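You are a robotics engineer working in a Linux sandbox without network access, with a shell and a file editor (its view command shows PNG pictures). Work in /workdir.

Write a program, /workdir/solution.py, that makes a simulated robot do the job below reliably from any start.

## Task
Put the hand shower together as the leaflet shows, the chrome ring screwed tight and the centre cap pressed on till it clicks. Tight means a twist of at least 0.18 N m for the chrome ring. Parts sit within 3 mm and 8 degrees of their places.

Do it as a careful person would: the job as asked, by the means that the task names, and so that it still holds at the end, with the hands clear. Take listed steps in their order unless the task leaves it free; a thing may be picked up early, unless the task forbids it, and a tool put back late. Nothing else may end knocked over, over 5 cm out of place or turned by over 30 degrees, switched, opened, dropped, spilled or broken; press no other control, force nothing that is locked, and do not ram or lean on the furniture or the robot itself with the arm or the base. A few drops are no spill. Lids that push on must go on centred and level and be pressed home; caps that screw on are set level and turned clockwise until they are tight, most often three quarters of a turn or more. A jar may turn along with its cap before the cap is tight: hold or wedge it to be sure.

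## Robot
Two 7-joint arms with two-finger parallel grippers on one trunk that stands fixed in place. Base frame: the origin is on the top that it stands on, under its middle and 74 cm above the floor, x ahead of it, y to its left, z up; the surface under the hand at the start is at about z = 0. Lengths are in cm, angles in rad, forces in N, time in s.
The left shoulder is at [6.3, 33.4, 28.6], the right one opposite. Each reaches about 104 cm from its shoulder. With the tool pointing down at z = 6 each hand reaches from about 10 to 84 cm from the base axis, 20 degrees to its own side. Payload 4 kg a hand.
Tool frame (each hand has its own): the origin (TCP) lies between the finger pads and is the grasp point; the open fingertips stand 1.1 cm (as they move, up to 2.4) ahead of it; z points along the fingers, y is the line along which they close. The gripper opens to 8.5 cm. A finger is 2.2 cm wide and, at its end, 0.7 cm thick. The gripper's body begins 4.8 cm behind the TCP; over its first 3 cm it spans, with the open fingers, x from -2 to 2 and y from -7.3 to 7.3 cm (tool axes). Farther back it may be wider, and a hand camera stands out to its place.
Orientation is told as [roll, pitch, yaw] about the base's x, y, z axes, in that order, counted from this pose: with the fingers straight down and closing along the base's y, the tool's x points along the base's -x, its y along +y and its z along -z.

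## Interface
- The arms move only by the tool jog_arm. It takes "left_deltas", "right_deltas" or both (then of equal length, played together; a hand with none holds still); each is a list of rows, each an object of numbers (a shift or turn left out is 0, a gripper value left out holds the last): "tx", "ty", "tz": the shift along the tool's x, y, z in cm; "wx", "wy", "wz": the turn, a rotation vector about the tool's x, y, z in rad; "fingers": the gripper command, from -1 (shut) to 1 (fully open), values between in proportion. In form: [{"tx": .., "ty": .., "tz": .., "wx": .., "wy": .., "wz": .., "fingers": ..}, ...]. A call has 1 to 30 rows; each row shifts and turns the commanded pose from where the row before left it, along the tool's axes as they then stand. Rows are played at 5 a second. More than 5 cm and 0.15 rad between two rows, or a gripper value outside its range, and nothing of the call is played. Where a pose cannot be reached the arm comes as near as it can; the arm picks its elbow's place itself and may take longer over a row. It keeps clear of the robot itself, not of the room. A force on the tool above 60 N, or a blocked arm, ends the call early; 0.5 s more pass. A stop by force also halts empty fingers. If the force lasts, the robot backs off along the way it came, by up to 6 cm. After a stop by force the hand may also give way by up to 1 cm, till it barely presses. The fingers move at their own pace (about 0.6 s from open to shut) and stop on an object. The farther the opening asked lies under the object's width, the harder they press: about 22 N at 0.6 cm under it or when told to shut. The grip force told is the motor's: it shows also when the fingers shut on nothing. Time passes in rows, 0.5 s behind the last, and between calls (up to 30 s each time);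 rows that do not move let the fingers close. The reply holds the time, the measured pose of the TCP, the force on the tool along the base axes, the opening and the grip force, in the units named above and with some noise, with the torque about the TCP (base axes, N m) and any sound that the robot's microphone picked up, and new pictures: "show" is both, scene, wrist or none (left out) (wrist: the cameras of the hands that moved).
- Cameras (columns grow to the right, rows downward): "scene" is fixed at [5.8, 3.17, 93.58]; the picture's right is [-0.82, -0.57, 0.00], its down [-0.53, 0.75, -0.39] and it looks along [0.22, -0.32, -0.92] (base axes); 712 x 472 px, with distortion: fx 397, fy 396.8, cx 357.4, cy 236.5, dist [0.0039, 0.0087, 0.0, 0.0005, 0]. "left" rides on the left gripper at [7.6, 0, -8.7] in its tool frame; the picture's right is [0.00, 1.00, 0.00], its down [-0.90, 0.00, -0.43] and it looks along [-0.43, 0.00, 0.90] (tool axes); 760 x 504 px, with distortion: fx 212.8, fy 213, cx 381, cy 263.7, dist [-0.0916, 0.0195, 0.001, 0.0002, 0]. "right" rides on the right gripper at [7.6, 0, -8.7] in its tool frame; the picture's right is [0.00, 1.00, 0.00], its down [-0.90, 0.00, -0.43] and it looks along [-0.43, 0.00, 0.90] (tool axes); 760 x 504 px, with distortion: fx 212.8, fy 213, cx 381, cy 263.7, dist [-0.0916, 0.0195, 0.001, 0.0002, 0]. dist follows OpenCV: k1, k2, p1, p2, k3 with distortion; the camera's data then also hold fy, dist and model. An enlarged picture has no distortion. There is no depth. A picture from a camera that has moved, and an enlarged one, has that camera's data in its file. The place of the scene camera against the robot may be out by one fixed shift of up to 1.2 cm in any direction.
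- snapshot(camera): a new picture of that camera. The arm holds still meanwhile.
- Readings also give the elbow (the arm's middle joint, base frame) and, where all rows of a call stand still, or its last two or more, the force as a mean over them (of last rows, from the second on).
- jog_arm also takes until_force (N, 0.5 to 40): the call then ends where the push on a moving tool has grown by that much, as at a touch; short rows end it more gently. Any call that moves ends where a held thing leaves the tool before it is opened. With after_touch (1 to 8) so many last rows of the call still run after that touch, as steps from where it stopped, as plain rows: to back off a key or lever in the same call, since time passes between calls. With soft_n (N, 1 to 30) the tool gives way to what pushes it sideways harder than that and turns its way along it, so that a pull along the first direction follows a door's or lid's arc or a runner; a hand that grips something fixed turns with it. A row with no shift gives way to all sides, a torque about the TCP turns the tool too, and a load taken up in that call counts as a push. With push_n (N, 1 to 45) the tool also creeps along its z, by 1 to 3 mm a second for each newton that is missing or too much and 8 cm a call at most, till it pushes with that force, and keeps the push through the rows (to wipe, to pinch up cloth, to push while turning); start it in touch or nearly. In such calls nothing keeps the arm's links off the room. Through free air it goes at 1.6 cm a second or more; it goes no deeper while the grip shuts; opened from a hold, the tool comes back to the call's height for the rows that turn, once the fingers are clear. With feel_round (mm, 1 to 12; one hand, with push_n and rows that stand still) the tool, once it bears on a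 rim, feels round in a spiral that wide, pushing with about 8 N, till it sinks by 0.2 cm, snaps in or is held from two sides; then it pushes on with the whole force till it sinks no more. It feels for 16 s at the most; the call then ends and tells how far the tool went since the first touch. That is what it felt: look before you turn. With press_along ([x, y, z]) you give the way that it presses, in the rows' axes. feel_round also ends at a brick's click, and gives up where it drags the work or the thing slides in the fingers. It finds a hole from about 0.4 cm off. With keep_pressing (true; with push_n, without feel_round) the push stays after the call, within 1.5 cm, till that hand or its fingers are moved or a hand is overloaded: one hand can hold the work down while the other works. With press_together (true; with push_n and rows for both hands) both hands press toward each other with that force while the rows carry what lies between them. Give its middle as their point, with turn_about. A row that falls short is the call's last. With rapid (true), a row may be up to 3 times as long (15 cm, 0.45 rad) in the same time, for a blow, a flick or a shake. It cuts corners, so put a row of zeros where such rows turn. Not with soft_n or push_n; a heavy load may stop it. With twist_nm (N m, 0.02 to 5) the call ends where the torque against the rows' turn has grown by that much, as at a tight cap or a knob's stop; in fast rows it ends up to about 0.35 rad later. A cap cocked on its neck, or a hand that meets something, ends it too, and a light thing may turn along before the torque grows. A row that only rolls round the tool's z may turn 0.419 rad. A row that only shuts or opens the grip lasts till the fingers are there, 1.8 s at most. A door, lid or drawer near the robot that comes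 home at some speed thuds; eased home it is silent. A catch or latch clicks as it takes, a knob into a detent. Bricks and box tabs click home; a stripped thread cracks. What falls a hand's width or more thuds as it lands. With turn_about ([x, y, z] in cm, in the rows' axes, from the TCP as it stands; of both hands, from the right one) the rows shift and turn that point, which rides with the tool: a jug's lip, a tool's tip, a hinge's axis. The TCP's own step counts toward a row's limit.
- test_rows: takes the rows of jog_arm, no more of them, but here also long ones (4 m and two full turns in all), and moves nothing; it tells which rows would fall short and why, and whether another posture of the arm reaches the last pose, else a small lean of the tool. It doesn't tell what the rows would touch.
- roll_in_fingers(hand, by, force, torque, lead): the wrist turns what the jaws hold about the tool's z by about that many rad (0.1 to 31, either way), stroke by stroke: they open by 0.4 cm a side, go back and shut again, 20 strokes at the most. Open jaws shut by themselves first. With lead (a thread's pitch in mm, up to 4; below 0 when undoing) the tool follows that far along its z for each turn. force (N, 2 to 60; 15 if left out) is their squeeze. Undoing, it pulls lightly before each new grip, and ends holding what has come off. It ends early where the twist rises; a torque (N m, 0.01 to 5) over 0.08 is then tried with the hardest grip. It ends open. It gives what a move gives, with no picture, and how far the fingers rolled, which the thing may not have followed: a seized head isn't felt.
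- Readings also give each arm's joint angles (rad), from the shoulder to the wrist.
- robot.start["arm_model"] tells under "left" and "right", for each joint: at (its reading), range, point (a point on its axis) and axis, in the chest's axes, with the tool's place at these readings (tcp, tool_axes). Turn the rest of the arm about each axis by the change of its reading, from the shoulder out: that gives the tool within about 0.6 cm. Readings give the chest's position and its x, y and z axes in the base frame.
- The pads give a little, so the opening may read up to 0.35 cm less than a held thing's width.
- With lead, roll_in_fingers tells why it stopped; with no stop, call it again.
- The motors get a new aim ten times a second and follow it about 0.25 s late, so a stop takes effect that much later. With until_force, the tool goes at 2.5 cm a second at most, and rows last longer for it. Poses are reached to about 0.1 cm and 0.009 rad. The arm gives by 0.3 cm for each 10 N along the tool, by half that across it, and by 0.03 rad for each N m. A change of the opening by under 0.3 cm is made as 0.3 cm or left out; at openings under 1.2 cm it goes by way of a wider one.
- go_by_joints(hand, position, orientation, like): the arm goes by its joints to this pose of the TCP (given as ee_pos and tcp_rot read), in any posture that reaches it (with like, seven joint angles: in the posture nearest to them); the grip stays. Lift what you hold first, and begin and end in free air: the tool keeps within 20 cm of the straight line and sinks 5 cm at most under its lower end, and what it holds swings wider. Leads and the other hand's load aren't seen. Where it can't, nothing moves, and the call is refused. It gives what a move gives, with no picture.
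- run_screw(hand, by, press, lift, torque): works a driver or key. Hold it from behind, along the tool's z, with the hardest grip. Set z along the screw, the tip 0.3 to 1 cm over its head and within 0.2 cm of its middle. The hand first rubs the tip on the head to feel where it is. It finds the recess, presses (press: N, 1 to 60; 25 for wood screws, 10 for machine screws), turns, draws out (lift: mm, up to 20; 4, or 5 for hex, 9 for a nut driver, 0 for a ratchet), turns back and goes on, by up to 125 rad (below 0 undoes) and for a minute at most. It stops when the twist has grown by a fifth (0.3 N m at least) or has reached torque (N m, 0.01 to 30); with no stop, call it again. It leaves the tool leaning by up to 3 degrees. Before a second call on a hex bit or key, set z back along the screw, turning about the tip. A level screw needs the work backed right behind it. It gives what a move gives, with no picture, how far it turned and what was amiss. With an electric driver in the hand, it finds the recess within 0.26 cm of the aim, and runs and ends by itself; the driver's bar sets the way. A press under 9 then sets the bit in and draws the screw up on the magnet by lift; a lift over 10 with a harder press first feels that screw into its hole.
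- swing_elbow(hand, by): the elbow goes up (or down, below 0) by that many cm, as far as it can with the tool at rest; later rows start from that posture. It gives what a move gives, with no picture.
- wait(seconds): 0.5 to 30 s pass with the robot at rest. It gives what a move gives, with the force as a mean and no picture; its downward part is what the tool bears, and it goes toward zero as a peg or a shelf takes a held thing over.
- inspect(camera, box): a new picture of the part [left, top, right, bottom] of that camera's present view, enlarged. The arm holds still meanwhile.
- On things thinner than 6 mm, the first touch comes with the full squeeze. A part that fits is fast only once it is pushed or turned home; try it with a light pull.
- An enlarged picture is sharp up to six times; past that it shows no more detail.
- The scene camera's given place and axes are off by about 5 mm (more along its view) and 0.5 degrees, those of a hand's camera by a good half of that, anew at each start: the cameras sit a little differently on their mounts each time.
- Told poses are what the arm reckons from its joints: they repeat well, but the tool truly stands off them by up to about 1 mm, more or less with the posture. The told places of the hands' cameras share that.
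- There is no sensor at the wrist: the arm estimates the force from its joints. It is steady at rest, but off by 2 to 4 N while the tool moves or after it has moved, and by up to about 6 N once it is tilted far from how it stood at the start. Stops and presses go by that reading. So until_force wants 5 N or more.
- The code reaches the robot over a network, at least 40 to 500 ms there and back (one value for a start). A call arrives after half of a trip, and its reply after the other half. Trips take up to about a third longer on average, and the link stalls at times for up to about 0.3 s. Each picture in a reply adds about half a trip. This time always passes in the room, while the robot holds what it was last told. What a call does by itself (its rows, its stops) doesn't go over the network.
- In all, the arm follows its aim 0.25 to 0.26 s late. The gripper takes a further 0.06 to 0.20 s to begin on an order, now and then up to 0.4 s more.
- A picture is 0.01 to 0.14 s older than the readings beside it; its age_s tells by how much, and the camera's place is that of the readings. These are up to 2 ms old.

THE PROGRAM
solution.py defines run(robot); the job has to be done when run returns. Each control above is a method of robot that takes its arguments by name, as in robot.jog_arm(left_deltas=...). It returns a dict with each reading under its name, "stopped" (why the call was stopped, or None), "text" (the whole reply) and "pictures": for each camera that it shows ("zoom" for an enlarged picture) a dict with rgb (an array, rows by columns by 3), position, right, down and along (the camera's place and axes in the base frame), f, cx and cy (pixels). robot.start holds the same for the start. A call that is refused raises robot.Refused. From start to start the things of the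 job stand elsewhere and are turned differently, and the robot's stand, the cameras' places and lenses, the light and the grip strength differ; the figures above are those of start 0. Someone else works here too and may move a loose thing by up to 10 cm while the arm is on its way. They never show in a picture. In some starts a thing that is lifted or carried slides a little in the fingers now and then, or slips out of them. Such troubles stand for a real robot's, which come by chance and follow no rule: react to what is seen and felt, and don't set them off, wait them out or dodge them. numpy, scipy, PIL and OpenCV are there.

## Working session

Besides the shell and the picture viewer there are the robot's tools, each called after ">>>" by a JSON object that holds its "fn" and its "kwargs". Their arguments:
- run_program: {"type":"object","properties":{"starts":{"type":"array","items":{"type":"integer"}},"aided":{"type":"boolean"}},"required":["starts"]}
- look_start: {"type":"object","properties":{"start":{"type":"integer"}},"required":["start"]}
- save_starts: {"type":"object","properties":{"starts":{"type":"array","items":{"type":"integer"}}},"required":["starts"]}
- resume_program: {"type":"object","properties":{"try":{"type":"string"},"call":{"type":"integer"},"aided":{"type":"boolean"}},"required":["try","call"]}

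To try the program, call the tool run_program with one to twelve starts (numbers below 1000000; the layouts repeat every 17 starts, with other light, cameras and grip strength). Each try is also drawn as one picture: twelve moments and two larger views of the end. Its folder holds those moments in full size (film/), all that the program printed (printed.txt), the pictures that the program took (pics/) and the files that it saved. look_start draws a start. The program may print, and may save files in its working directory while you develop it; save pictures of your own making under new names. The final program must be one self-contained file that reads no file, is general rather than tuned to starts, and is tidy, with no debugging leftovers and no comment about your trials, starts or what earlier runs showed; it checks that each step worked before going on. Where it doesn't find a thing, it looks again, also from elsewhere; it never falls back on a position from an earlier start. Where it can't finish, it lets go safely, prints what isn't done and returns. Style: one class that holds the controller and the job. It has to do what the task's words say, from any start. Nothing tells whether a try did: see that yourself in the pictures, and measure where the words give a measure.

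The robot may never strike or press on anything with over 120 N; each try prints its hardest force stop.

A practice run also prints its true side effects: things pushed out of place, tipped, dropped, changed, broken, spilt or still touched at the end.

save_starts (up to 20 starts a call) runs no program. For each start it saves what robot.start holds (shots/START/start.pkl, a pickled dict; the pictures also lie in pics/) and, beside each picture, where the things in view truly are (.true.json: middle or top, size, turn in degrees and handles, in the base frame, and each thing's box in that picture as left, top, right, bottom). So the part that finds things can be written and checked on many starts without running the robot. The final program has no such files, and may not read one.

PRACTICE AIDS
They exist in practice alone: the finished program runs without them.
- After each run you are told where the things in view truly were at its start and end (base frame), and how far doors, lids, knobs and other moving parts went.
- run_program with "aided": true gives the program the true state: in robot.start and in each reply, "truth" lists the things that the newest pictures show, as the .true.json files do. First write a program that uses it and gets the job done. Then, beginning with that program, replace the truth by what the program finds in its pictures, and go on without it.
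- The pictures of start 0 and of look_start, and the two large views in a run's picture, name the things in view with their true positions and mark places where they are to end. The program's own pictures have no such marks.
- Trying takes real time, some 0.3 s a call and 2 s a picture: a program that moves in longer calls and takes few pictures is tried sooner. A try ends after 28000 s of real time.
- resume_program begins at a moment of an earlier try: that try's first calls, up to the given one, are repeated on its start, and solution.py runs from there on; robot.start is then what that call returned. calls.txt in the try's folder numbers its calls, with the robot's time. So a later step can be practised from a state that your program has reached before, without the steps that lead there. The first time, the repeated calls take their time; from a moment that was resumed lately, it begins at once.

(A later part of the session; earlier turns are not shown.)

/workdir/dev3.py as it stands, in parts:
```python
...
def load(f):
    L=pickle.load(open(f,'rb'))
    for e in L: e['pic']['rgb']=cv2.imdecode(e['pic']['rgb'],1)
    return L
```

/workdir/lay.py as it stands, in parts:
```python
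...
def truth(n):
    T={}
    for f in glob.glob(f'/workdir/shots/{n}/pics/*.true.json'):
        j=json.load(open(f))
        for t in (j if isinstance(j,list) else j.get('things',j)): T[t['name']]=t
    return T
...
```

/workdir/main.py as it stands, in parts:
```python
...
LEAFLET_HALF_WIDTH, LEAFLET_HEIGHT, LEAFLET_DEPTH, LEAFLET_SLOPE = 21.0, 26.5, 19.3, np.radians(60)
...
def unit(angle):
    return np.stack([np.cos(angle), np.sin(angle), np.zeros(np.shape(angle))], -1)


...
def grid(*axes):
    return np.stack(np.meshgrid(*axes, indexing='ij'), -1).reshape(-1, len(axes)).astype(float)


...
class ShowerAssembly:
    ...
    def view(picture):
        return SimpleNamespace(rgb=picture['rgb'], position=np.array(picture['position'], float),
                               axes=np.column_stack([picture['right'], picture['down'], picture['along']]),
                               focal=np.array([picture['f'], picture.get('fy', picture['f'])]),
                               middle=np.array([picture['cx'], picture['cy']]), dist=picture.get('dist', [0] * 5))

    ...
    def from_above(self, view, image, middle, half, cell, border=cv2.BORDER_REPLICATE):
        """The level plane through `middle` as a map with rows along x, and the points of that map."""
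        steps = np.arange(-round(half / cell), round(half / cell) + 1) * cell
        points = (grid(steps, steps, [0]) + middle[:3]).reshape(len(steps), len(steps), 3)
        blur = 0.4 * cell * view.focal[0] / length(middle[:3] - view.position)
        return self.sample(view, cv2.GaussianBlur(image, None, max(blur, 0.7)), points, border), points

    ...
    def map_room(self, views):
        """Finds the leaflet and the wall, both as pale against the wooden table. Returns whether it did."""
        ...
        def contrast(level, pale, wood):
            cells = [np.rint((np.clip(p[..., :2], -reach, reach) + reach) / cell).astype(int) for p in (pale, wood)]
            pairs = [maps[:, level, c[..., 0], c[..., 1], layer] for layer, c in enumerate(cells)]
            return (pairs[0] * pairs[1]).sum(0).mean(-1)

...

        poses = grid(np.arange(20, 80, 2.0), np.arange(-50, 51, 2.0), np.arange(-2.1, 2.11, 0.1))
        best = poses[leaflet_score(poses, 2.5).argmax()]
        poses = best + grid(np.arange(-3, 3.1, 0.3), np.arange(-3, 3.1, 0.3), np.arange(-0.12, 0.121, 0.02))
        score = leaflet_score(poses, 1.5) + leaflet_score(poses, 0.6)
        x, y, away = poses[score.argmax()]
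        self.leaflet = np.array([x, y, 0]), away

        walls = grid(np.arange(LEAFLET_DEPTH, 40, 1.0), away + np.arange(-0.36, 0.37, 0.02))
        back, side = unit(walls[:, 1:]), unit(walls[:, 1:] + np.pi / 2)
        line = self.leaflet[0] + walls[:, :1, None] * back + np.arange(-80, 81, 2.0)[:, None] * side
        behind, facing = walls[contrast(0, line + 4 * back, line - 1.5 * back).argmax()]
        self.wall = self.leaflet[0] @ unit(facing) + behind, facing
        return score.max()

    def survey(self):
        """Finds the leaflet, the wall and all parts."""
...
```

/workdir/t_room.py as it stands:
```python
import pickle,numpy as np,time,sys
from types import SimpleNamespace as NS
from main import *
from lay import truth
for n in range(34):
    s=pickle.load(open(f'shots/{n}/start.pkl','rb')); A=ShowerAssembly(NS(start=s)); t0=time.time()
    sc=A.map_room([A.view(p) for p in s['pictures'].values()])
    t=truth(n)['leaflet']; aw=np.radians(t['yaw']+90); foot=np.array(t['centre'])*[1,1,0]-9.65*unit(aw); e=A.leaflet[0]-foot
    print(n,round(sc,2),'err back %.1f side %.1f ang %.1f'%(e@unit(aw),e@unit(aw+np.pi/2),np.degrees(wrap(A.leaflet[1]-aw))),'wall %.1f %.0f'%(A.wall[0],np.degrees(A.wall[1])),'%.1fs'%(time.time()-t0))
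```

```bash
cd /workdir && cat runs/012_start5/printed.txt | cut -c1-190 | head -150
```

```text
move left [35 30 35] err [-0.06 -0.01 -0.03] [-0.002 -0.002 -0.   ] F [0.0, 0.2, 0.3] w 8.51 0.1 t 1.8 [-0.274, -0.04, -0.353, 1.758, -0.016, 1.421, 3.067]
  circ [13.997  6.077  1.5  ] 2.881 0.0016
  fine 0 [ 0.    0.01 -0.02]
grip 0.0 -> 0.52 32.7 [0.1, 0.4, 0.5] None
  circ [14.01   6.051  1.5  ] 2.886 0.0072
  off [ 0.043 -2.577  2.155]
  circ [14.065  6.056 10.885] 2.878 0.0107
  off [ 0.088 -2.577  2.155]
  T seal ring [14.0, 6.0, 10.7] [5.7, 5.7, 0.4] 1.0 0 [10.5, 10.9] {}
  circ [ 37.144 -10.764   2.88 ] 2.497 0.0028
  fine 0 [0.   0.02 0.08]
STOP stopped in row 6 (right hand): the force on the tool changed by as much as was asked; the commanded pose now lies on the row's line, as far along as the tool got
  lowered to [ 39.75 -10.8    5.42] [0.8, 0.1, 2.2] []
  bottom at 2.8649236113082623
  T seal ring [37.1, -10.8, 3.1] [5.7, 5.7, 0.4] 91.0 1 [2.8, 3.3] {}
grip 1.22 -> 1.18 0.1 [0.8, -0.5, 0.3] None
  T seal ring [36.8, -10.8, 2.2] [5.7, 5.7, 0.4] 91.0 0 [2.0, 2.4] {}
  T shower handle [44.8, -11.6, 3.4] [21.9, 5.8, 6.7] -6.0 0 [0.0, 6.7] {}
  circ [49.492 10.13   1.6  ] 0.36 0.0065
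  fine 0 [0.05 0.03 0.01]
grip 0.5 -> 1.0 21.6 [1.4, -0.3, -0.7] None
  circ [49.44 10.14  1.6 ] 0.368 0.0027
  off [0.002 0.017 1.65 ]
  circ [49.427 10.149 11.23 ] 0.366 0.0021
  off [1.80e-02 1.00e-03 1.65e+00]
  T inlet strainer [49.5, 10.1, 10.5] [1.0, 1.0, 1.6] 118.0 0 [9.6, 11.3] {}
  circ [ 36.835 -10.738   2.88 ] 2.516 0.002
  fine 1 [ 0.    0.04 -0.01]
STOP stopped in row 6 (right hand): the force on the tool changed by as much as was asked; the commanded pose now lies on the row's line, as far along as the tool got
  lowered to [ 35.56 -10.59   6.14] [0.9, 0.4, 0.1] []
  bottom at 2.88994232736663
  T inlet strainer [35.5, -10.6, 3.7] [1.0, 1.0, 1.6] 1.0 0 [2.9, 4.6] {}
grip 2.0 -> 2.0 0.0 [0.9, 0.6, -0.1] None
  T inlet strainer [35.5, -10.6, 3.1] [1.0, 1.0, 1.6] 5.0 0 [2.3, 4.0] {}
  T shower handle [44.8, -11.6, 3.4] [21.9, 5.8, 6.7] -6.0 0 [0.0, 6.7] {}
  circ [28.37  -2.621  1.   ] 2.389 0.0013
  fine 0 [0.04 0.03 0.02]
grip 4.2 -> 4.77 26.1 [0.0, 0.0, -0.3] None
  circ [28.351 -2.551  1.   ] 2.378 0.0063
  off [ 0.035 -0.036  1.25 ]
  circ [28.415 -2.563 11.75 ] 2.373 0.0107
  off [ 0.071 -0.071  1.25 ]
  T diverter disc [28.3, -2.7, 11.2] [4.8, 4.8, 1.0] 125.0 0 [10.7, 11.7] {}
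  circ [ 36.795 -10.716   2.88 ] 2.517 0.0029
  fine 1 [-0.02  0.02 -0.05]
STOP stopped in row 6 (right hand): the force on the tool changed by as much as was asked; the commanded pose now lies on the row's line, as far along as the tool got
  lowered to [ 36.79 -10.71   8.87] [0.4, -0.4, 1.2] []
  bottom at 6.619999999999999
  T diverter disc [36.8, -10.7, 7.1] [4.8, 4.8, 1.0] -6.0 0 [6.6, 7.6] {}
grip 5.8 -> 5.77 0.1 [0.2, -0.6, 0.2] None
  T diverter disc [36.8, -10.7, 4.3] [4.8, 4.8, 1.0] 0.0 5 [3.6, 5.1] {}
  T shower handle [44.8, -11.5, 3.4] [21.9, 5.8, 6.7] -6.0 0 [0.0, 6.7] {}
  circ [40.534 12.219  0.9  ] 0.322 0.0006
  fine 4 [-0.05  0.02  0.02]
grip 2.25 -> 2.85 26.8 [0.5, -1.6, 0.2] None
  circ [40.578 12.253  0.9  ] 0.371 0.0033
  off [ 0.052 -0.007  1.58 ]
  circ [40.49  12.312 11.4  ] 0.366 0.0069
  off [-0.015  0.032  1.58 ]
  T pulse wheel [40.5, 12.3, 11.0] [3.0, 3.0, 0.9] 152.0 0 [10.5, 11.4] {}
  circ [ 36.86  -10.703   3.88 ] 2.429 0.0007
  fine 1 [ 0.01 -0.    0.01]
STOP stopped in row 6 (right hand): the force on the tool changed by as much as was asked; the commanded pose now lies on the row's line, as far along as the tool got
  lowered to [ 36.88 -10.72   9.02] [1.5, -0.5, -0.6] []
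  bottom at 6.539999999999999
  T pulse wheel [36.8, -10.8, 7.0] [3.0, 3.0, 0.9] 133.0 0 [6.5, 7.4] {}
grip 3.85 -> 3.85 0.1 [1.4, -0.6, -0.4] None
  T pulse wheel [36.8, -10.8, 5.3] [3.0, 3.0, 0.9] 133.0 5 [4.7, 5.9] {}
  T shower handle [44.8, -11.6, 3.4] [21.9, 5.8, 6.7] -6.0 0 [0.0, 6.7] {}
  circ [58.619 -1.62   1.3  ] 2.392 0.0026
  fine 0 [0.05 0.01 0.05]
grip 4.15 -> 4.77 33.7 [0.7, -0.4, 0.1] None
  circ [58.562 -1.567  1.3  ] 2.38 0.0046
  off [ 0.074 -0.014  0.91 ]
  circ [58.571 -1.476 12.07 ] 2.376 0.0057
  off [0.123 0.02  0.91 ]
  T spray chamber [58.6, -1.6, 11.4] [4.6, 4.6, 1.3] -94.0 0 [10.8, 12.1] {}
  circ [ 36.818 -10.71    3.88 ] 2.428 0.0015
  fine 4 [ 0.05 -0.07 -0.  ]
STOP stopped in row 14 (right hand): the force on the tool changed by as much as was asked; the commanded pose now lies on the row's line, as far along as the tool got
  lowered to [ 36.85 -10.76   7.73] [0.5, -0.7, -0.1] []
  bottom at 5.520026757530883
  T spray chamber [36.8, -10.8, 6.2] [4.6, 4.6, 1.3] -123.0 0 [5.5, 6.8] {}
grip 5.75 -> 5.77 0.0 [0.8, -0.4, -0.2] None
  T spray chamber [36.8, -10.9, 5.5] [4.6, 4.6, 1.3] -122.0 5 [4.6, 6.4] {}
  T shower handle [44.8, -11.6, 3.4] [21.9, 5.8, 6.7] -5.0 0 [0.0, 6.7] {}
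  circ [22.336  6.638  1.5  ] 2.404 0.0022
  fine 1 [-0.04 -0.   -0.03]
grip 4.2 -> 4.66 20.1 [0.8, -1.2, 0.3] None
  circ [22.385  6.658  1.5  ] 2.403 0.0056
  off [0.018 0.021 1.84 ]
  circ [22.286  6.55  11.18 ] 2.379 0.0038
  off [-0.05   0.002  1.84 ]
  T nozzle plate [22.3, 6.5, 11.0] [4.6, 4.6, 0.5] 2.0 0 [10.8, 11.3] {}
  circ [ 36.841 -10.873   5.18 ] 2.374 0.0235
  fine 0 [ 0.01  0.02 -0.03]
STOP stopped in row 9 (right hand): the force on the tool changed by as much as was asked; the commanded pose now lies on the row's line, as far along as the tool got
  lowered to [ 36.79 -10.79   8.45] [1.6, 0.2, 1.1] []
  bottom at 6.210053629311538
  T nozzle plate [36.7, -10.9, 6.5] [4.6, 4.6, 0.5] -22.0 2 [6.1, 6.8] {}
grip 5.8 -> 5.81 0.0 [1.2, -1.0, 0.1] None
  T nozzle plate [36.8, -10.9, 6.4] [4.6, 4.6, 0.5] -24.0 5 [5.9, 6.9] {}
  T shower handle [44.8, -11.6, 3.4] [21.9, 5.8, 6.7] -5.0 0 [0.0, 6.7] {}
  circ [60.829 12.514  3.7  ] 2.067 0.0016
  fine 2 [0.03 0.07 0.  ]
grip 5.1000000000000005 -> 5.81 33.9 [1.0, -0.8, 0.0] None
  circ [60.765 12.56   3.7  ] 2.075 0.0073
  off [ 0.047 -0.009 -0.19 ]
  circ [60.782 12.422 13.11 ] 2.067 0.0047
  off [ 0.059 -0.008 -0.19 ]
  T chrome ring [60.8, 12.3, 11.3] [5.7, 5.7, 3.7] -104.0 0 [9.4, 13.1] {}
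  circ [ 36.786 -10.849   5.6  ] 2.379 0.0243
```

```bash
cd /workdir && for r in 014 015; do echo "=== $r"; cat runs/${r}_start5/solution.py; cat runs/${r}_start5/printed.txt | cut -c1-200; done 2>/dev/null | head -230; cat runs/013_start5/printed.txt | cut -c1-400
```

```text
=== 014
import sys; sys.path.insert(0,'/workdir')
from dev1 import *
def run(robot):
    d=E(robot); h='right'
    d.upd(robot.wait(seconds=.5))
    d.cmd['right']=(d.pose('right')[0],down(1.398))
    d.grip(h,5.8); d.rel(h,[0,0,8])
    d.zoom('scene',[36,-10,0],300)
    d.upd(robot.snapshot(camera='scene'))
    t=d.T['shower handle']; a=np.radians(t['yaw']); u=np.array([np.cos(a),np.sin(a),0]); head=np.array(t['centre'])-8.05*u; head[2]=2.88
    def look(z=2.88,r=2.5,pol=-1):
        nonlocal head
        t=d.T['shower handle']; a=np.radians(t['yaw']); u=np.array([np.cos(a),np.sin(a),0]); head=np.array(t['centre'])-8.05*u
        head[2]=z
        head=d.top(h,head,r,yaw,14,pol,half=55,tag='head')
    def put(n,off,target,seat,z0,yaw,w=None):
        top,r,w0,bot=PART[n]; R=down(yaw); w=w or w0+1
        p=np.array([target[0],target[1],z0+top-bot])-R@off
        d.move(h,[p[0],p[1],13],R)
        d.fine(h,p,R)
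        d.lower(h,z0-seat+.2)
        b=(d.pose(h)[0]+R@off)[2]-top+bot
        print('  bottom at',b)
        if b>seat+.25:
            r=d.upd(robot.jog_arm(right_deltas=[{}]*3,push_n=8,feel_round=2)); print(r['stopped'],r['time'],[l for l in r['text'].split('\n') if 'went' in l])
            d.cmd[h]=(d.pose(h)[0],R)
            print('  bottom at',(d.pose(h)[0]+R@off)[2]-top+bot)
        d.tr(n)
        d.grip(h,w)
        d.rel(h,[0,0,8])
        d.zoom(h,[*target[:2],seat],55,n+' left'); d.tr(n); d.tr('shower handle')
    d.T.setdefault('pulse wheel',dict(centre=[40.5,12.1,.5],yaw=152))
    d.T.setdefault('spray chamber',dict(centre=[58.6,-1.7,.5],yaw=152))
    d.T.setdefault('nozzle plate',dict(centre=[22.3,6.6,.5],yaw=152))
    d.T.setdefault('chrome ring',dict(centre=[60.8,12.4,.5],yaw=152))
    for y in (-3.3,-2): d.move(h,[*head[:2],14],down(y))
    yaw=np.radians(d.T['pulse wheel']['yaw']+22.5-45*6)
    off=d.pick(h,'pulse wheel',yaw,.6)
    yaw=-2
    d.move(h,[*head[:2],14],down(yaw))
    look(3.88,2.385,0)
    put('pulse wheel',off,head,3.88,7,yaw)
    off=d.pick(h,'spray chamber',-1.5,.6)
    d.move(h,[*head[:2],14],down(yaw))
    look(3.88,2.385,0)
    put('spray chamber',off,head,3.88,7,yaw)
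    off=d.pick(h,'nozzle plate',-1.57,.6,dz=.05)
    d.move(h,[*head[:2],14],down(yaw))
    look(5.18,2.375,0)
    put('nozzle plate',off,head,5.18,7,yaw)
    off=d.pick(h,'chrome ring',-1.2,.6,dz=1.5)
    d.move(h,[*head[:2],14],down(yaw))
    look(5.6,2.39,0)
    d.save()
grip 5.8 -> 5.85 0.2 [-0.2, 0.6, -0.2] None
  circ [40.544 12.203  0.9  ] 0.322 0.0017
  fine 1 [-0.03  0.01  0.02]
grip 2.25 -> 2.85 26.8 [0.3, 0.3, 0.5] None
  circ [40.559 12.217  0.9  ] 0.371 0.0032
  off [ 0.003 -0.022  1.6  ]
  circ [40.57  12.221 11.54 ] 0.365 0.0076
  off [ 0.01  -0.002  1.6  ]
  T pulse wheel [40.6, 12.1, 11.1] [3.0, 3.0, 0.9] 152.0 0 [10.6, 11.5] {}
  circ [ 36.775 -10.454   3.88 ] 2.406 0.0015
  fine 4 [-0.02  0.02 -0.03]
STOP stopped in row 23 (right hand): the force on the tool changed by as much as was asked; the commanded pose now lies on the row's line, as far along as the tool got
  lowered to [ 36.79 -10.52   6.5 ] [0.3, -1.2, 1.4] []
  bottom at 3.999936547470169
  T pulse wheel [36.7, -10.5, 4.5] [3.0, 3.0, 0.9] 133.0 0 [4.0, 4.9] {}
grip 3.85 -> 3.85 0.0 [0.4, -1.1, 1.0] None
  T pulse wheel [36.7, -10.5, 4.5] [3.0, 3.0, 0.9] 133.0 0 [4.0, 4.9] {}
  T shower handle [44.8, -11.5, 3.4] [21.9, 5.8, 6.7] -6.0 0 [0.0, 6.7] {}
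  circ [58.625 -1.627  1.3  ] 2.385 0.0035
  fine 1 [ 0.02 -0.01  0.01]
grip 4.15 -> 4.77 33.9 [0.6, -0.3, 0.9] None
  circ [58.591 -1.546  1.3  ] 2.379 0.0055
  off [ 0.059 -0.012  0.97 ]
  circ [58.554 -1.534 12.07 ] 2.385 0.0048
  off [ 0.05 -0.01  0.97]
  T spray chamber [58.6, -1.7, 11.5] [4.6, 4.6, 1.3] -94.0 0 [10.8, 12.1] {}
  circ [ 36.73  -10.496   3.88 ] 2.41 0.0033
  fine 4 [-0.02  0.06 -0.03]
STOP stopped in row 23 (right hand): the force on the tool changed by as much as was asked; the commanded pose now lies on the row's line, as far along as the tool got
  lowered to [ 36.67 -10.49   6.28] [0.6, 0.3, 1.1] []
  bottom at 4.009538624228469
  T spray chamber [36.6, -10.5, 4.7] [4.6, 4.6, 1.3] -123.0 0 [4.0, 5.3] {}
grip 5.75 -> 5.77 0.0 [0.5, 0.3, 0.7] None
  T spray chamber [36.6, -10.5, 4.7] [4.6, 4.6, 1.3] -123.0 0 [4.0, 5.3] {}
  T shower handle [44.7, -11.5, 3.4] [21.9, 5.8, 6.7] -6.0 0 [0.0, 6.7] {}
  circ [22.324  6.658  1.5  ] 2.406 0.002
  fine 0 [ 0.05 -0.01 -0.03]
grip 4.2 -> 4.66 20.7 [1.8, 0.2, 0.3] None
  circ [22.247  6.646  1.5  ] 2.41 0.009
  off [-0.023 -0.018  1.84 ]
  circ [22.31   6.577 11.28 ] 2.363 0.0069
  off [-0.013 -0.025  1.84 ]
  T nozzle plate [22.3, 6.5, 11.1] [4.6, 4.6, 0.5] 2.0 1 [10.8, 11.4] {}
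  circ [ 36.66  -10.479   5.18 ] 2.41 0.0023
  fine 2 [ 0.01 -0.03 -0.06]
STOP stopped in row 14 (right hand): the force on the tool changed by as much as was asked; the commanded pose now lies on the row's line, as far along as the tool got
  lowered to [ 36.67 -10.47   7.53] [0.1, -0.6, 0.9] []
  bottom at 5.290032631526239
  T nozzle plate [36.6, -10.6, 5.6] [4.6, 4.6, 0.5] -22.0 1 [5.3, 5.8] {}
grip 5.8 -> 5.81 0.0 [0.2, -0.6, 0.1] None
  T nozzle plate [36.6, -10.6, 5.6] [4.6, 4.6, 0.5] -23.0 0 [5.3, 5.8] {}
  T shower handle [44.6, -11.4, 3.4] [21.9, 5.8, 6.7] -6.0 0 [0.0, 6.7] {}
  circ [60.835 12.523  3.7  ] 2.066 0.001
  fine 0 [-0.05 -0.05 -0.05]
grip 5.1000000000000005 -> 5.81 34.0 [0.2, 0.1, 0.3] None
  circ [60.829 12.649  3.7  ] 2.065 0.0051
  off [ 0.081 -0.013 -0.159]
  circ [60.818 12.614 13.3  ] 2.078 0.0056
  off [ 0.081 -0.002 -0.159]
  T chrome ring [60.9, 12.4, 11.4] [5.7, 5.7, 3.7] -104.0 0 [9.6, 13.3] {}
  circ [ 36.649 -10.511   5.6  ] 2.416 0.0016
=== 015
import sys; sys.path.insert(0,'/workdir')
from dev2 import *
def run(robot):
    d=begin(robot); h='right'
    d.cmd[h]=(d.cmd[h][0],down(-2))
    head=np.array([36.65,-10.51,5.7]); a=np.radians(-6); u=np.array([np.cos(a),np.sin(a),0])
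    g=head+14*u; g[2]=2.2
    d.move('left',[45,10,32],down(1.5),verbose=True)
    RL=down(a+np.pi,.35)
    d.move('left',g+[0,0,14],RL,verbose=True,fingers=.2)
    d.upd(robot.snapshot(camera='scene'))
    d.move('left',g,RL,verbose=True,step=2)
    d.grip('left',0)
    d.upd(robot.snapshot(camera='scene'))
    d.tr('shower handle')
    head=d.top(h,head,2.39,-2,14,0,half=55,tag='head')
    R=down(-2); off=np.array([.08,0,-.16])
    p=np.array([head[0],head[1],7+3.7])-R@off
    d.move(h,[p[0],p[1],13],R,verbose=True)
    d.fine(h,p,R)
    d.lower(h,6)
    print('bottom',(d.pose(h)[0]+R@off)[2]-3.7)
    d.zoom(h,head,100)
    d.upd(robot.snapshot(camera='scene'))
    d.tr('chrome ring')
move left [45 10 32] err [-0.02 -0.03 -0.04] [ 0.0002  0.003  -0.003 ] F [-1.5, 2.0, 0.4] w 8.51 0.1 t 182.9 [0.332, 0.368, -0.295, 1.381, 0.105, 1.412, 1.019]
move left [ 50.57 -11.97  16.2 ] err [-0.103  0.113  0.08 ] [-0.0006 -0.006   0.0021] F [-0.4, 1.3, 0.9] w 5.11 0.2 t 186.9 [0.693, 1.332, -0.25, 0.03, 0.031, 2.059, -0.672]
move left [ 50.57 -11.97   2.2 ] err [-0.023  0.133  0.12 ] [-0.0004 -0.004   0.0001] F [-0.8, 2.1, 4.1] w 5.11 0.8 t 189.3 [0.651, 1.353, -0.232, 0.44, 0.024, 1.639, -0.632]
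grip 0 -> 2.48 35.3 [0.5, -1.0, 6.2] None
  T shower handle [44.6, -11.4, 3.4] [21.9, 5.8, 6.7] -6.0 0 [0.0, 6.7] {}
  circ [ 36.627 -10.478   5.7  ] 2.405 0.0019
move right [ 36.59 -10.55  13.  ] err [-0.064  0.061  0.08 ] [ 0.0041 -0.0008  0.    ] F [-0.1, -1.1, -0.4] w 5.81 34.4 t 193.9 [0.471, 0.421, -0.208, 1.988, 0.119, 0.744, 0.393]
  fine 0 [ 0.   -0.04 -0.03]
STOP stopped in row 30 (right hand): the force on the tool changed by as much as was asked; the commanded pose now lies on the row's line, as far along as the tool got
  lowered to [ 36.61 -10.51   6.41] [1.1, 0.2, 1.4] []
bottom 2.87
  T chrome ring [36.6, -10.6, 4.7] [5.7, 5.7, 3.7] -150.0 0 [2.8, 6.5] {}
[ 36.78 -10.71   8.87] [0.0, -0.002, 1.396] [0.4, -0.4, 1.2]
  T diverter disc [36.8, -10.7, 7.1] [4.8, 4.8, 1.0] -6.0 0 [6.6, 7.6] {}
  T shower handle [44.8, -11.6, 3.4] [21.9, 5.8, 6.7] -6.0 0 [0.0, 6.7] {}
time: 71.0
left_ee_pos: [34.95, 29.97, 34.97]
left_tcp_rot: [0.0, 0.0, -0.002]
left_ft_force: [0.2, 0.3, 0.3]
left_mean force: [0.19, 0.26, 0.32]
left_wrist_torque: [-0.11, -0.12, 0.16]
left_width: 8.51
left_finger_force: 0.2
left_joint angles: [-0.272, -0.04, -0.353, 1.758, -0.014, 1.421, 3.065]
left_elbow: [4.02, 33.0, 70.59]
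right_ee_pos: [36.79, -10.53, 5.2]
right_tcp_rot: [0.003, -0.005, 1.398]
right_ft_force: [-0.3, 0.7, 0.4]
right_mean force: [0.25, -0.58, 3.43]
right_wrist_torque: [-0.07, -0.03, 0.07]
right_width: 4.77
right_finger_force: 26.3
right_joint angles: [0.942, 0.607, 0.447, 2.077, -0.497, 0.56, -1.881]
right_elbow: [20.7, -13.69, 63.0]
right joints allow a turn about the tool's z of: [1.745, -6.283]
the right tool went since the first touch: [-0.02, 0.15, -3.67]
chest position: [0.0, 0.0, 28.57]
chest axes: [[1.0, 0.0, 0.0], [0.0, 1.0, 0.0], [0.0, 0.0, 1.0]]
stopped in row 3 (right hand): it sank and bears again, or is held from two sides; the commanded pose is now the measured one
  T diverter disc [36.8, -10.5, 3.5] [4.8, 4.8, 1.0] -5.0 0 [3.0, 4.0] {}
  T shower handle [44.8, -11.5, 3.4] [21.9, 5.8, 6.7] -7.0 0 [0.0, 6.7] {}
  T inlet strainer [35.4, -10.4, 3.1] [1.0, 1.0, 1.6] 4.0 0 [2.3, 4.0] {}
```

```bash
cd /workdir && cat runs/016_start5/printed.txt | cut -c1-210 | tail -22; cat runs/017_start5/printed.txt | cut -c1-200; cat runs/018_start5/printed.txt | cut -c1-250 | tail -22; python - <<'E'
from lay import truth
import numpy as np
for n in range(0,34):
    T=truth(n)
    print(n,[tuple(T[k]['size']) for k in sorted(T)]) if n<3 else None
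S={}
for n in range(34):
    for k,t in truth(n).items(): S.setdefault(k,set()).add((tuple(t['size']),t['centre'][2]))
print(S)
E
```

```text
back 229.7 [36.57, -10.55, 5.76] [0.0, 0.005, -1.993] [-0.1, -0.1, 0.3] [0.0, 0.11, 0.07] [-0.9, 0.8, 0.0] [-0.04, -0.23, 0.06] 6.77 None []
grip 5.2 -> 5.77 26.9 [0.1, 0.0, 1.1] None
 232.4 [36.59, -10.56, 5.75] [-0.002, 0.002, -2.595] [-0.2, -1.1, 6.8] [-0.12, 0.26, 0.19] [-1.3, 0.1, -0.3] [-0.01, -0.42, 0.01] 5.77 None []
 233.8 [36.59, -10.56, 5.73] [-0.002, 0.0, 3.087] [0.9, -2.0, 5.0] [-0.14, 0.22, 0.17] [-1.1, 0.8, 0.6] [-0.08, -0.35, 0.02] 5.74 None []
 235.3 [36.59, -10.54, 5.71] [-0.004, -0.002, 2.493] [-0.1, -2.5, 4.1] [0.36, 0.01, 0.16] [-0.9, 0.3, -0.5] [-0.06, -0.28, -0.08] 5.74 None []
 236.8 [36.59, -10.55, 5.69] [-0.004, -0.002, 1.89] [-1.0, -0.8, 3.9] [-0.24, -0.15, 0.19] [-1.1, 0.6, -0.2] [-0.04, -0.36, -0.08] 5.74 None []
 238.3 [36.58, -10.54, 5.67] [-0.004, -0.007, 1.291] [-0.5, -1.6, 5.3] [-0.13, 0.0, 0.14] [-1.1, 0.8, 0.1] [-0.04, -0.36, -0.07] 5.74 None []
  T chrome ring [36.6, -10.5, 4.4] [5.7, 5.7, 3.7] 55.0 0 [2.5, 6.2] {}
grip 6.8 -> 6.85 0.1 [1.4, 0.0, 0.1] None
back 242.9 [36.58, -10.5, 5.49] [-0.007, 0.009, -1.993] [0.9, 0.1, 0.7] [-0.06, 0.2, 0.17] [-1.3, 0.7, 0.0] [-0.01, -0.35, -0.04] 6.85 None []
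grip 5.2 -> 5.81 30.3 [0.8, -0.1, 0.8] None
 245.6 [36.59, -10.53, 5.48] [-0.005, 0.007, -2.59] [-1.2, -0.8, 6.8] [-0.03, -0.05, 0.16] [-1.1, 0.8, 0.0] [-0.04, -0.3, 0.05] 5.81 None []
 247.1 [36.6, -10.52, 5.46] [-0.005, 0.0, 3.093] [0.5, -3.4, 5.6] [0.14, 0.16, 0.08] [-1.1, 0.9, 0.1] [-0.07, -0.3, 0.01] 5.81 None []
 248.6 [36.6, -10.48, 5.44] [-0.005, -0.004, 2.491] [-0.7, -2.4, 4.7] [0.06, -0.14, 0.1] [-0.8, 0.6, -0.4] [-0.11, -0.35, -0.12] 5.81 None []
 250.1 [36.59, -10.53, 5.41] [-0.007, -0.005, 1.894] [0.0, -1.7, 4.7] [0.04, -0.02, 0.15] [-0.7, 0.7, 0.2] [-0.08, -0.32, -0.09] 5.81 None []
 251.5 [36.58, -10.53, 5.39] [-0.007, -0.007, 1.295] [-1.6, -1.7, 7.8] [0.05, -0.1, 0.14] [-0.3, 0.1, -0.2] [0.0, -0.34, -0.12] 5.81 None []
  T chrome ring [36.6, -10.5, 4.3] [5.7, 5.7, 3.7] -117.0 0 [2.4, 6.1] {}
grip 6.8 -> 6.81 0.2 [1.0, -0.5, 0.8] None
back 256.1 [36.58, -10.48, 5.2] [0.0, 0.006, -1.99] [1.0, -0.6, -0.3] [0.23, 0.13, 0.1] [-1.6, 0.3, 0.9] [0.0, -0.29, 0.0] 6.81 None []
grip 5.2 -> 5.74 20.5 [0.2, -0.8, 3.2] None
    ['time: 256.1', "right joints allow a turn about the tool's z of: [4.712, -3.665]"]
wait 258.9 [36.62, -10.5, 5.22] [0.0, 0.006, -1.991] [0.2, -0.1, 2.7] [0.22, 0.01, 0.1] [-1.2, 0.5, 1.0] [-0.18, -0.31, -0.02] 5.74 None []
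 260.0 [36.62, -10.48, 5.21] -1.991 [0.4, -0.3, 4.1] 0.12 [-1.2, 0.4, 1.2] -0.05 5.74 None []
grip 0 -> 5.74 34.2 [0.8, -0.3, 0.9] None
 262.8 [36.64, -10.48, 5.21] -2.227 [-0.3, -0.9, 4.3] 0.08 [-1.3, 0.7, 1.4] -0.02 5.74 None []
-130.0 [2.4, 6.1] -6.0
 264.3 [36.65, -10.5, 5.2] -2.468 [-0.5, -0.7, 4.6] -0.01 [-0.8, 0.3, 1.9] -0.04 5.74 None []
-144.0 [2.4, 6.1] -6.0
 265.9 [36.64, -10.53, 5.19] -2.616 [0.3, -1.4, 0.0] -0.24 [-1.9, 1.8, 1.6] 0.1 5.74 stopped in row 4 (right hand): the torque grew by the amount asked; the commanded pose is now the measured one []
-152.0 [2.4, 6.1] -5.0
    ['time: 265.9', "right joints allow a turn about the tool's z of: [4.014, -4.363]", 'stopped in row 4 (right hand): the torque grew by the amount asked; the commanded pose is now the measured one'
wait 267.6 [36.66, -10.52, 5.19] -2.616 [0.8, -1.8, 0.0] -0.29 [-1.4, 2.1, 1.9] -0.01 5.74 None []
 268.7 [36.68, -10.52, 5.2] -2.671 [0.4, -1.9, 2.3] -0.17 [-1.7, 2.5, -0.5] 0.21 5.74 stopped in row 3 (right hand): the torque grew by the amount asked; the commanded pose is now the measured one []
-155.0 [2.4, 6.1] -6.0
    ['time: 268.7', "right joints allow a turn about the tool's z of: [4.014, -4.363]", 'stopped in row 3 (right hand): the torque grew by the amount asked; the commanded pose is now the measured one'
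wait 270.5 [36.67, -10.51, 5.2] -2.665 [0.8, -1.3, 0.0] -0.04 [-1.2, 2.5, -0.2] 0.08 5.74 None []
    ['time: 261.4', 'fingers rolled: 12.671', 'strokes: 6', 'stopped: the twist at the wrist rose to the torque asked for']
-158.0 [2.4, 6.1] -6.0
['stopped', 'text', 'time', 'left_ee_pos', 'left_tcp_rot', 'left_ft_force', 'left_mean force', 'left_wrist_torque', 'left_width', 'left_finger_force', 'left_joint angles', 'left_elbow', 'right_ee_pos', 'right_tcp_rot', 'right_ft_force', 'right_mean f
 273.4 [36.52, -10.33, 6.1] 1.941 [0.8, -0.4, 0.3] 0.17 [0.3, 0.8, 0.6] -0.04 7.1 the twist at the wrist rose to the torque asked for []
    ['time: 273.4', 'fingers rolled: 0.017', 'strokes: 2', 'stopped: the twist at the wrist rose to the torque asked for']
-161.0 [2.4, 6.1] -6.0
grip 0 -> 5.74 34.4 [0.5, -0.9, 0.1] None
0.2 276.2 [36.48, -10.29, 6.12] 1.93 [1.0, -1.6, 0.5] 0.34 [-1.7, -0.2, 0.1] 0.03 5.74 stopped in row 2 (right hand): the torque grew by the amount asked; the commanded pose is now the measured one []
-161.0 [2.4, 6.1] -6.0
wait 278.0 [36.48, -10.29, 6.11] 1.928 [1.5, -2.0, 0.0] 0.23 [-1.0, 0.5, 1.2] 0.1 5.74 None []
0.3 279.1 [36.46, -10.21, 6.1] 1.911 [0.3, -1.0, 1.5] 0.06 [-2.1, 0.5, 0.6] 0.07 5.74 stopped in row 3 (right hand): the torque grew by the amount asked; the commanded pose is now the measured one []
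-163.0 [2.4, 6.1] -7.0
wait 280.8 [36.46, -10.2, 6.1] 1.909 [1.9, -0.9, -0.1] -0.13 [-0.3, 1.2, 3.5] 0.01 5.74 None []
0.5 282.0 [36.41, -10.14, 6.11] 1.88 [0.7, -1.3, 1.4] -0.29 [-1.3, 2.4, -0.1] 0.26 5.74 stopped in row 3 (right hand): the torque grew by the amount asked; the commanded pose is now the measured one []
-164.0 [2.4, 6.1] -7.0
wait 283.8 [36.4, -10.11, 6.11] 1.88 [2.1, -2.2, 0.5] -0.33 [-1.0, 3.8, -0.7] 0.2 5.74 None []
0.8 285.1 [36.36, -9.93, 6.11] 1.84 [1.2, -0.7, 0.6] -0.19 [-0.5, 1.4, 0.1] 0.41 5.74 stopped in row 4 (right hand): the torque grew by the amount asked; the commanded pose is now the measured one []
-167.0 [2.4, 6.1] -8.0
wait 286.9 [36.33, -9.92, 6.12] 1.838 [0.0, -1.8, 0.3] -0.27 [-0.7, 1.8, -0.3] 0.25 5.74 None []
1.2 290.4 [36.35, -9.76, 6.11] 1.683 [0.5, -0.5, 1.9] 0.07 [-0.2, 0.0, 1.2] 0.19 5.7 stopped in row 8 (right hand): the torque grew by the amount asked; the commanded pose is now the measured one []
-173.0 [2.4, 6.1] -10.0
wait 292.1 [36.33, -9.76, 6.11] 1.683 [2.6, -1.1, 0.3] 0.0 [-1.9, 2.4, 0.0] -0.07 5.7 None []
0 [(1.6, 1.6, 1.2), (5.7, 5.7, 3.7), (4.8, 4.8, 1.0), (1.0, 1.0, 1.6), (42.0, 19.3, 26.5), (4.6, 4.6, 0.5), (3.0, 3.0, 0.9), (5.7, 5.7, 0.4), (21.9, 5.8, 6.7), (4.6, 4.6, 1.3)]
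1 [(1.6, 1.6, 1.2), (5.7, 5.7, 3.7), (4.8, 4.8, 1.0), (1.0, 1.0, 1.6), (42.0, 19.3, 26.5), (4.6, 4.6, 0.5), (3.0, 3.0, 0.9), (5.7, 5.7, 0.4), (21.9, 5.8, 6.7), (4.6, 4.6, 1.3)]
2 [(1.6, 1.6, 1.2), (5.7, 5.7, 3.7), (4.8, 4.8, 1.0), (1.0, 1.0, 1.6), (42.0, 19.3, 26.5), (4.6, 4.6, 0.5), (3.0, 3.0, 0.9), (5.7, 5.7, 0.4), (21.9, 5.8, 6.7), (4.6, 4.6, 1.3)]
{'shower handle': {((21.9, 5.8, 6.7), 3.4)}, 'seal ring': {((5.7, 5.7, 0.4), 1.3)}, 'inlet strainer': {((1.0, 1.0, 1.6), 0.8)}, 'diverter disc': {((4.8, 4.8, 1.0), 0.5)}, 'pulse wheel': {((3.0, 3.0, 0.9), 0.5)}, 'spray chamber': {((4.6, 4.6, 1.3), 0.7)}, 'nozzle plate': {((4.6, 4.6, 0.5), 1.4)}, 'chrome ring': {((5.7, 5.7, 3.7), 1.8)}, 'centre cap': {((1.6, 1.6, 1.2), 0.6)}, 'leaflet': {((42.0, 19.3, 26.5), 13.3)}}
```

```bash
cd /workdir && cat > t_wall.py <<'E'
import pickle,numpy as np,cv2,sys
from types import SimpleNamespace as NS
from main import *
ims=[]
for n in map(int,sys.argv[1:]):
    s=pickle.load(open(f'shots/{n}/start.pkl','rb')); A=ShowerAssembly(NS(start=s))
    V=[A.view(p) for p in s['pictures'].values()]
    A.map_room(V)
    for v in V:
        im,pts=A.from_above(v,v.rgb,np.array([30,0,0.]),80,0.5,cv2.BORDER_CONSTANT)
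        im=im[...,::-1].copy()
        im[abs(pts@unit(A.wall[1])-A.wall[0])<.4]=(0,0,255)
        ims.append(im[::-1,::-1])
cv2.imwrite('v/a.png',np.vstack([np.hstack(ims[i:i+6]) for i in range(0,len(ims),6)]))
E
python t_wall.py 2 5 8 22 32 15
```

```text
(no output)
```

View /workdir/v/a.png

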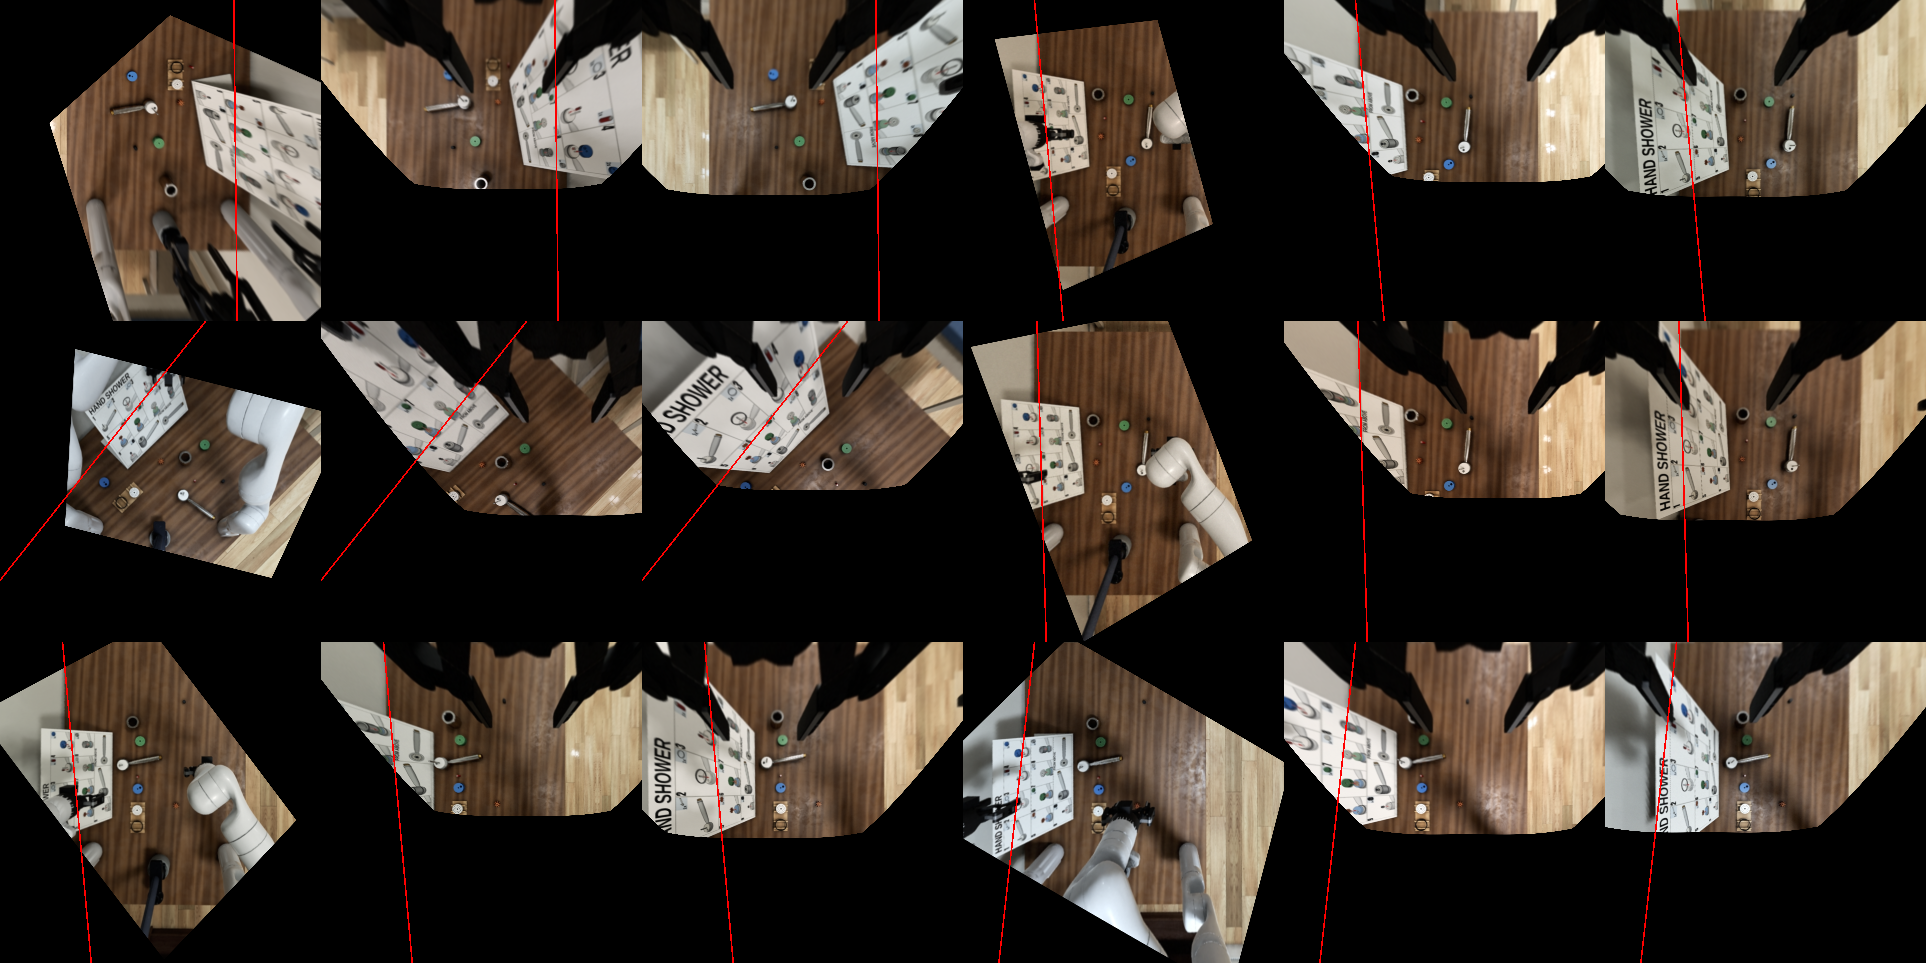

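```bash
cd /workdir && python - <<'E'
import re
s=open('main.py').read()
old=s[s.index("        walls = grid(np.arange(LEAFLET_DEPTH"):s.index("        return score.max()\n\n    def survey")]
new='''        walls = grid(np.arange(30, 110, 1.0), away + np.arange(-0.3, 0.31, 0.02))
        back, side = unit(walls[:, 1:]), unit(walls[:, 1:] + np.pi / 2)
        behind = walls[:, 0] - back[:, 0] @ self.leaflet[0] - LEAFLET_HALF_WIDTH * abs(np.sin(walls[:, 1] - away))
        room = walls[:, 0] - np.max([back[:, 0] @ shoulder for shoulder in self.shoulder.values()], 0)
        line = walls[:, :1, None] * back + np.arange(-100, 101, 2.0)[:, None] * side
        possible = (behind > LEAFLET_DEPTH - 1) & (behind < LEAFLET_DEPTH + 12) & (room > 10)
        self.wall = walls[(possible + contrast(0, line + 4 * back, line - 1.5 * back) - 0.001 * behind).argmax()]
'''
s=s.replace(old,new)
open('main.py','w').write(s)
E
python t_room.py | cut -c1-80 | paste - - ; python - <<'E'
import pickle
L=pickle.load(open('/workdir/runs/012_start5/log.pkl','rb'))
print([(i,e['tag']) for i,e in enumerate(L)])
E
```

```text
0 4.42 err back -0.4 side 0.1 ang -2.0 wall 73.0 0 0.6s	1 3.98 err back -0.4 side -0.0 ang 0.0 wall 81.0 -1 0.4s
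2 3.67 err back 0.5 side -0.0 ang 0.9 wall 44.0 -89 0.4s	3 4.01 err back 0.7 side 0.1 ang 0.7 wall 63.0 46 0.4s
4 4.63 err back -0.5 side -0.2 ang -1.0 wall 72.0 -1 0.4s	5 4.05 err back 0.2 side -0.3 ang -0.0 wall 49.0 85 0.4s
6 3.74 err back -0.5 side 0.3 ang 0.1 wall 49.0 88 0.4s	7 3.92 err back -0.2 side 1.0 ang -1.6 wall 47.0 89 0.4s
8 3.94 err back -0.2 side 0.1 ang -0.3 wall 55.0 48 0.4s	9 3.04 err back 0.1 side -0.7 ang 0.1 wall 62.0 44 0.4s
10 3.74 err back -0.5 side -0.1 ang 0.5 wall 61.0 45 0.4s	11 4.03 err back -0.4 side 0.3 ang -0.9 wall 71.0 1 0.4s
12 4.12 err back 0.3 side -1.4 ang 2.6 wall 47.0 -89 0.4s	13 3.33 err back 0.3 side -0.1 ang 1.7 wall 49.0 -89 0.4s
14 4.14 err back -0.5 side -0.4 ang -0.0 wall 60.0 45 0.4s	15 4.05 err back -0.2 side 0.0 ang -0.6 wall 60.0 81 0.4s
16 4.56 err back 0.4 side 0.6 ang -0.2 wall 67.0 0 0.4s	17 3.35 err back -0.4 side 0.1 ang -0.9 wall 73.0 0 0.4s
18 4.35 err back 0.2 side -0.6 ang 0.0 wall 82.0 0 0.4s	19 3.62 err back -0.1 side 0.2 ang -0.2 wall 45.0 -84 0.4s
20 4.4 err back -0.5 side 0.5 ang -1.6 wall 62.0 44 0.4s	21 4.52 err back -0.2 side 0.2 ang 0.1 wall 72.0 0 0.4s
22 3.55 err back -0.1 side 0.9 ang -3.5 wall 47.0 87 0.4s	23 3.79 err back -0.0 side 1.2 ang 0.1 wall 49.0 87 0.4s
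24 4.9 err back 0.1 side 0.3 ang -0.5 wall 49.0 88 0.4s	25 4.13 err back -0.2 side 0.1 ang -1.5 wall 62.0 42 0.4s
26 3.77 err back -0.0 side -0.5 ang 0.1 wall 62.0 45 0.4s	27 3.6 err back -0.1 side -0.3 ang 0.5 wall 60.0 47 0.4s
28 4.84 err back -0.1 side 0.2 ang -0.9 wall 72.0 0 0.4s	29 4.3 err back -0.0 side -0.8 ang 1.5 wall 49.0 -88 0.4s
30 3.64 err back 0.1 side 0.3 ang 0.5 wall 51.0 -84 0.4s	31 3.61 err back 0.0 side -0.4 ang -0.0 wall 60.0 47 0.4s
32 4.75 err back 0.1 side -0.6 ang 0.5 wall 53.0 86 0.4s	33 4.54 err back -0.0 side -0.2 ang -0.2 wall 67.0 1 0.4s
[(0, 'seal ring'), (1, 'seal ring gripped'), (2, 'seal ring lifted'), (3, 'head'), (4, 'seal ring above'), (5, 'seal ring down'), (6, 'seal ring left'), (7, 'inlet strainer'), (8, 'inlet strainer gripped'), (9, 'inlet strainer lifted'), (10, 'head'), (11, 'inlet strainer above'), (12, 'inlet strainer down'), (13, 'inlet strainer left'), (14, 'diverter disc'), (15, 'diverter disc gripped'), (16, 'diverter disc lifted'), (17, 'head'), (18, 'diverter disc above'), (19, 'diverter disc down'), (20, 'diverter disc left'), (21, 'pulse wheel'), (22, 'pulse wheel gripped'), (23, 'pulse wheel lifted'), (24, 'head'), (25, 'pulse wheel above'), (26, 'pulse wheel down'), (27, 'pulse wheel left'), (28, 'spray chamber'), (29, 'spray chamber gripped'), (30, 'spray chamber lifted'), (31, 'head'), (32, 'spray chamber above'), (33, 'spray chamber down'), (34, 'spray chamber left'), (35, 'nozzle plate'), (36, 'nozzle plate gripped'), (37, 'nozzle plate lifted'), (38, 'head'), (39, 'nozzle plate above'), (40, 'nozzle plate down'), (41, 'nozzle plate left'), (42, 'chrome ring'), (43, 'chrome ring gripped'), (44, 'chrome ring lifted'), (45, 'head')]
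```

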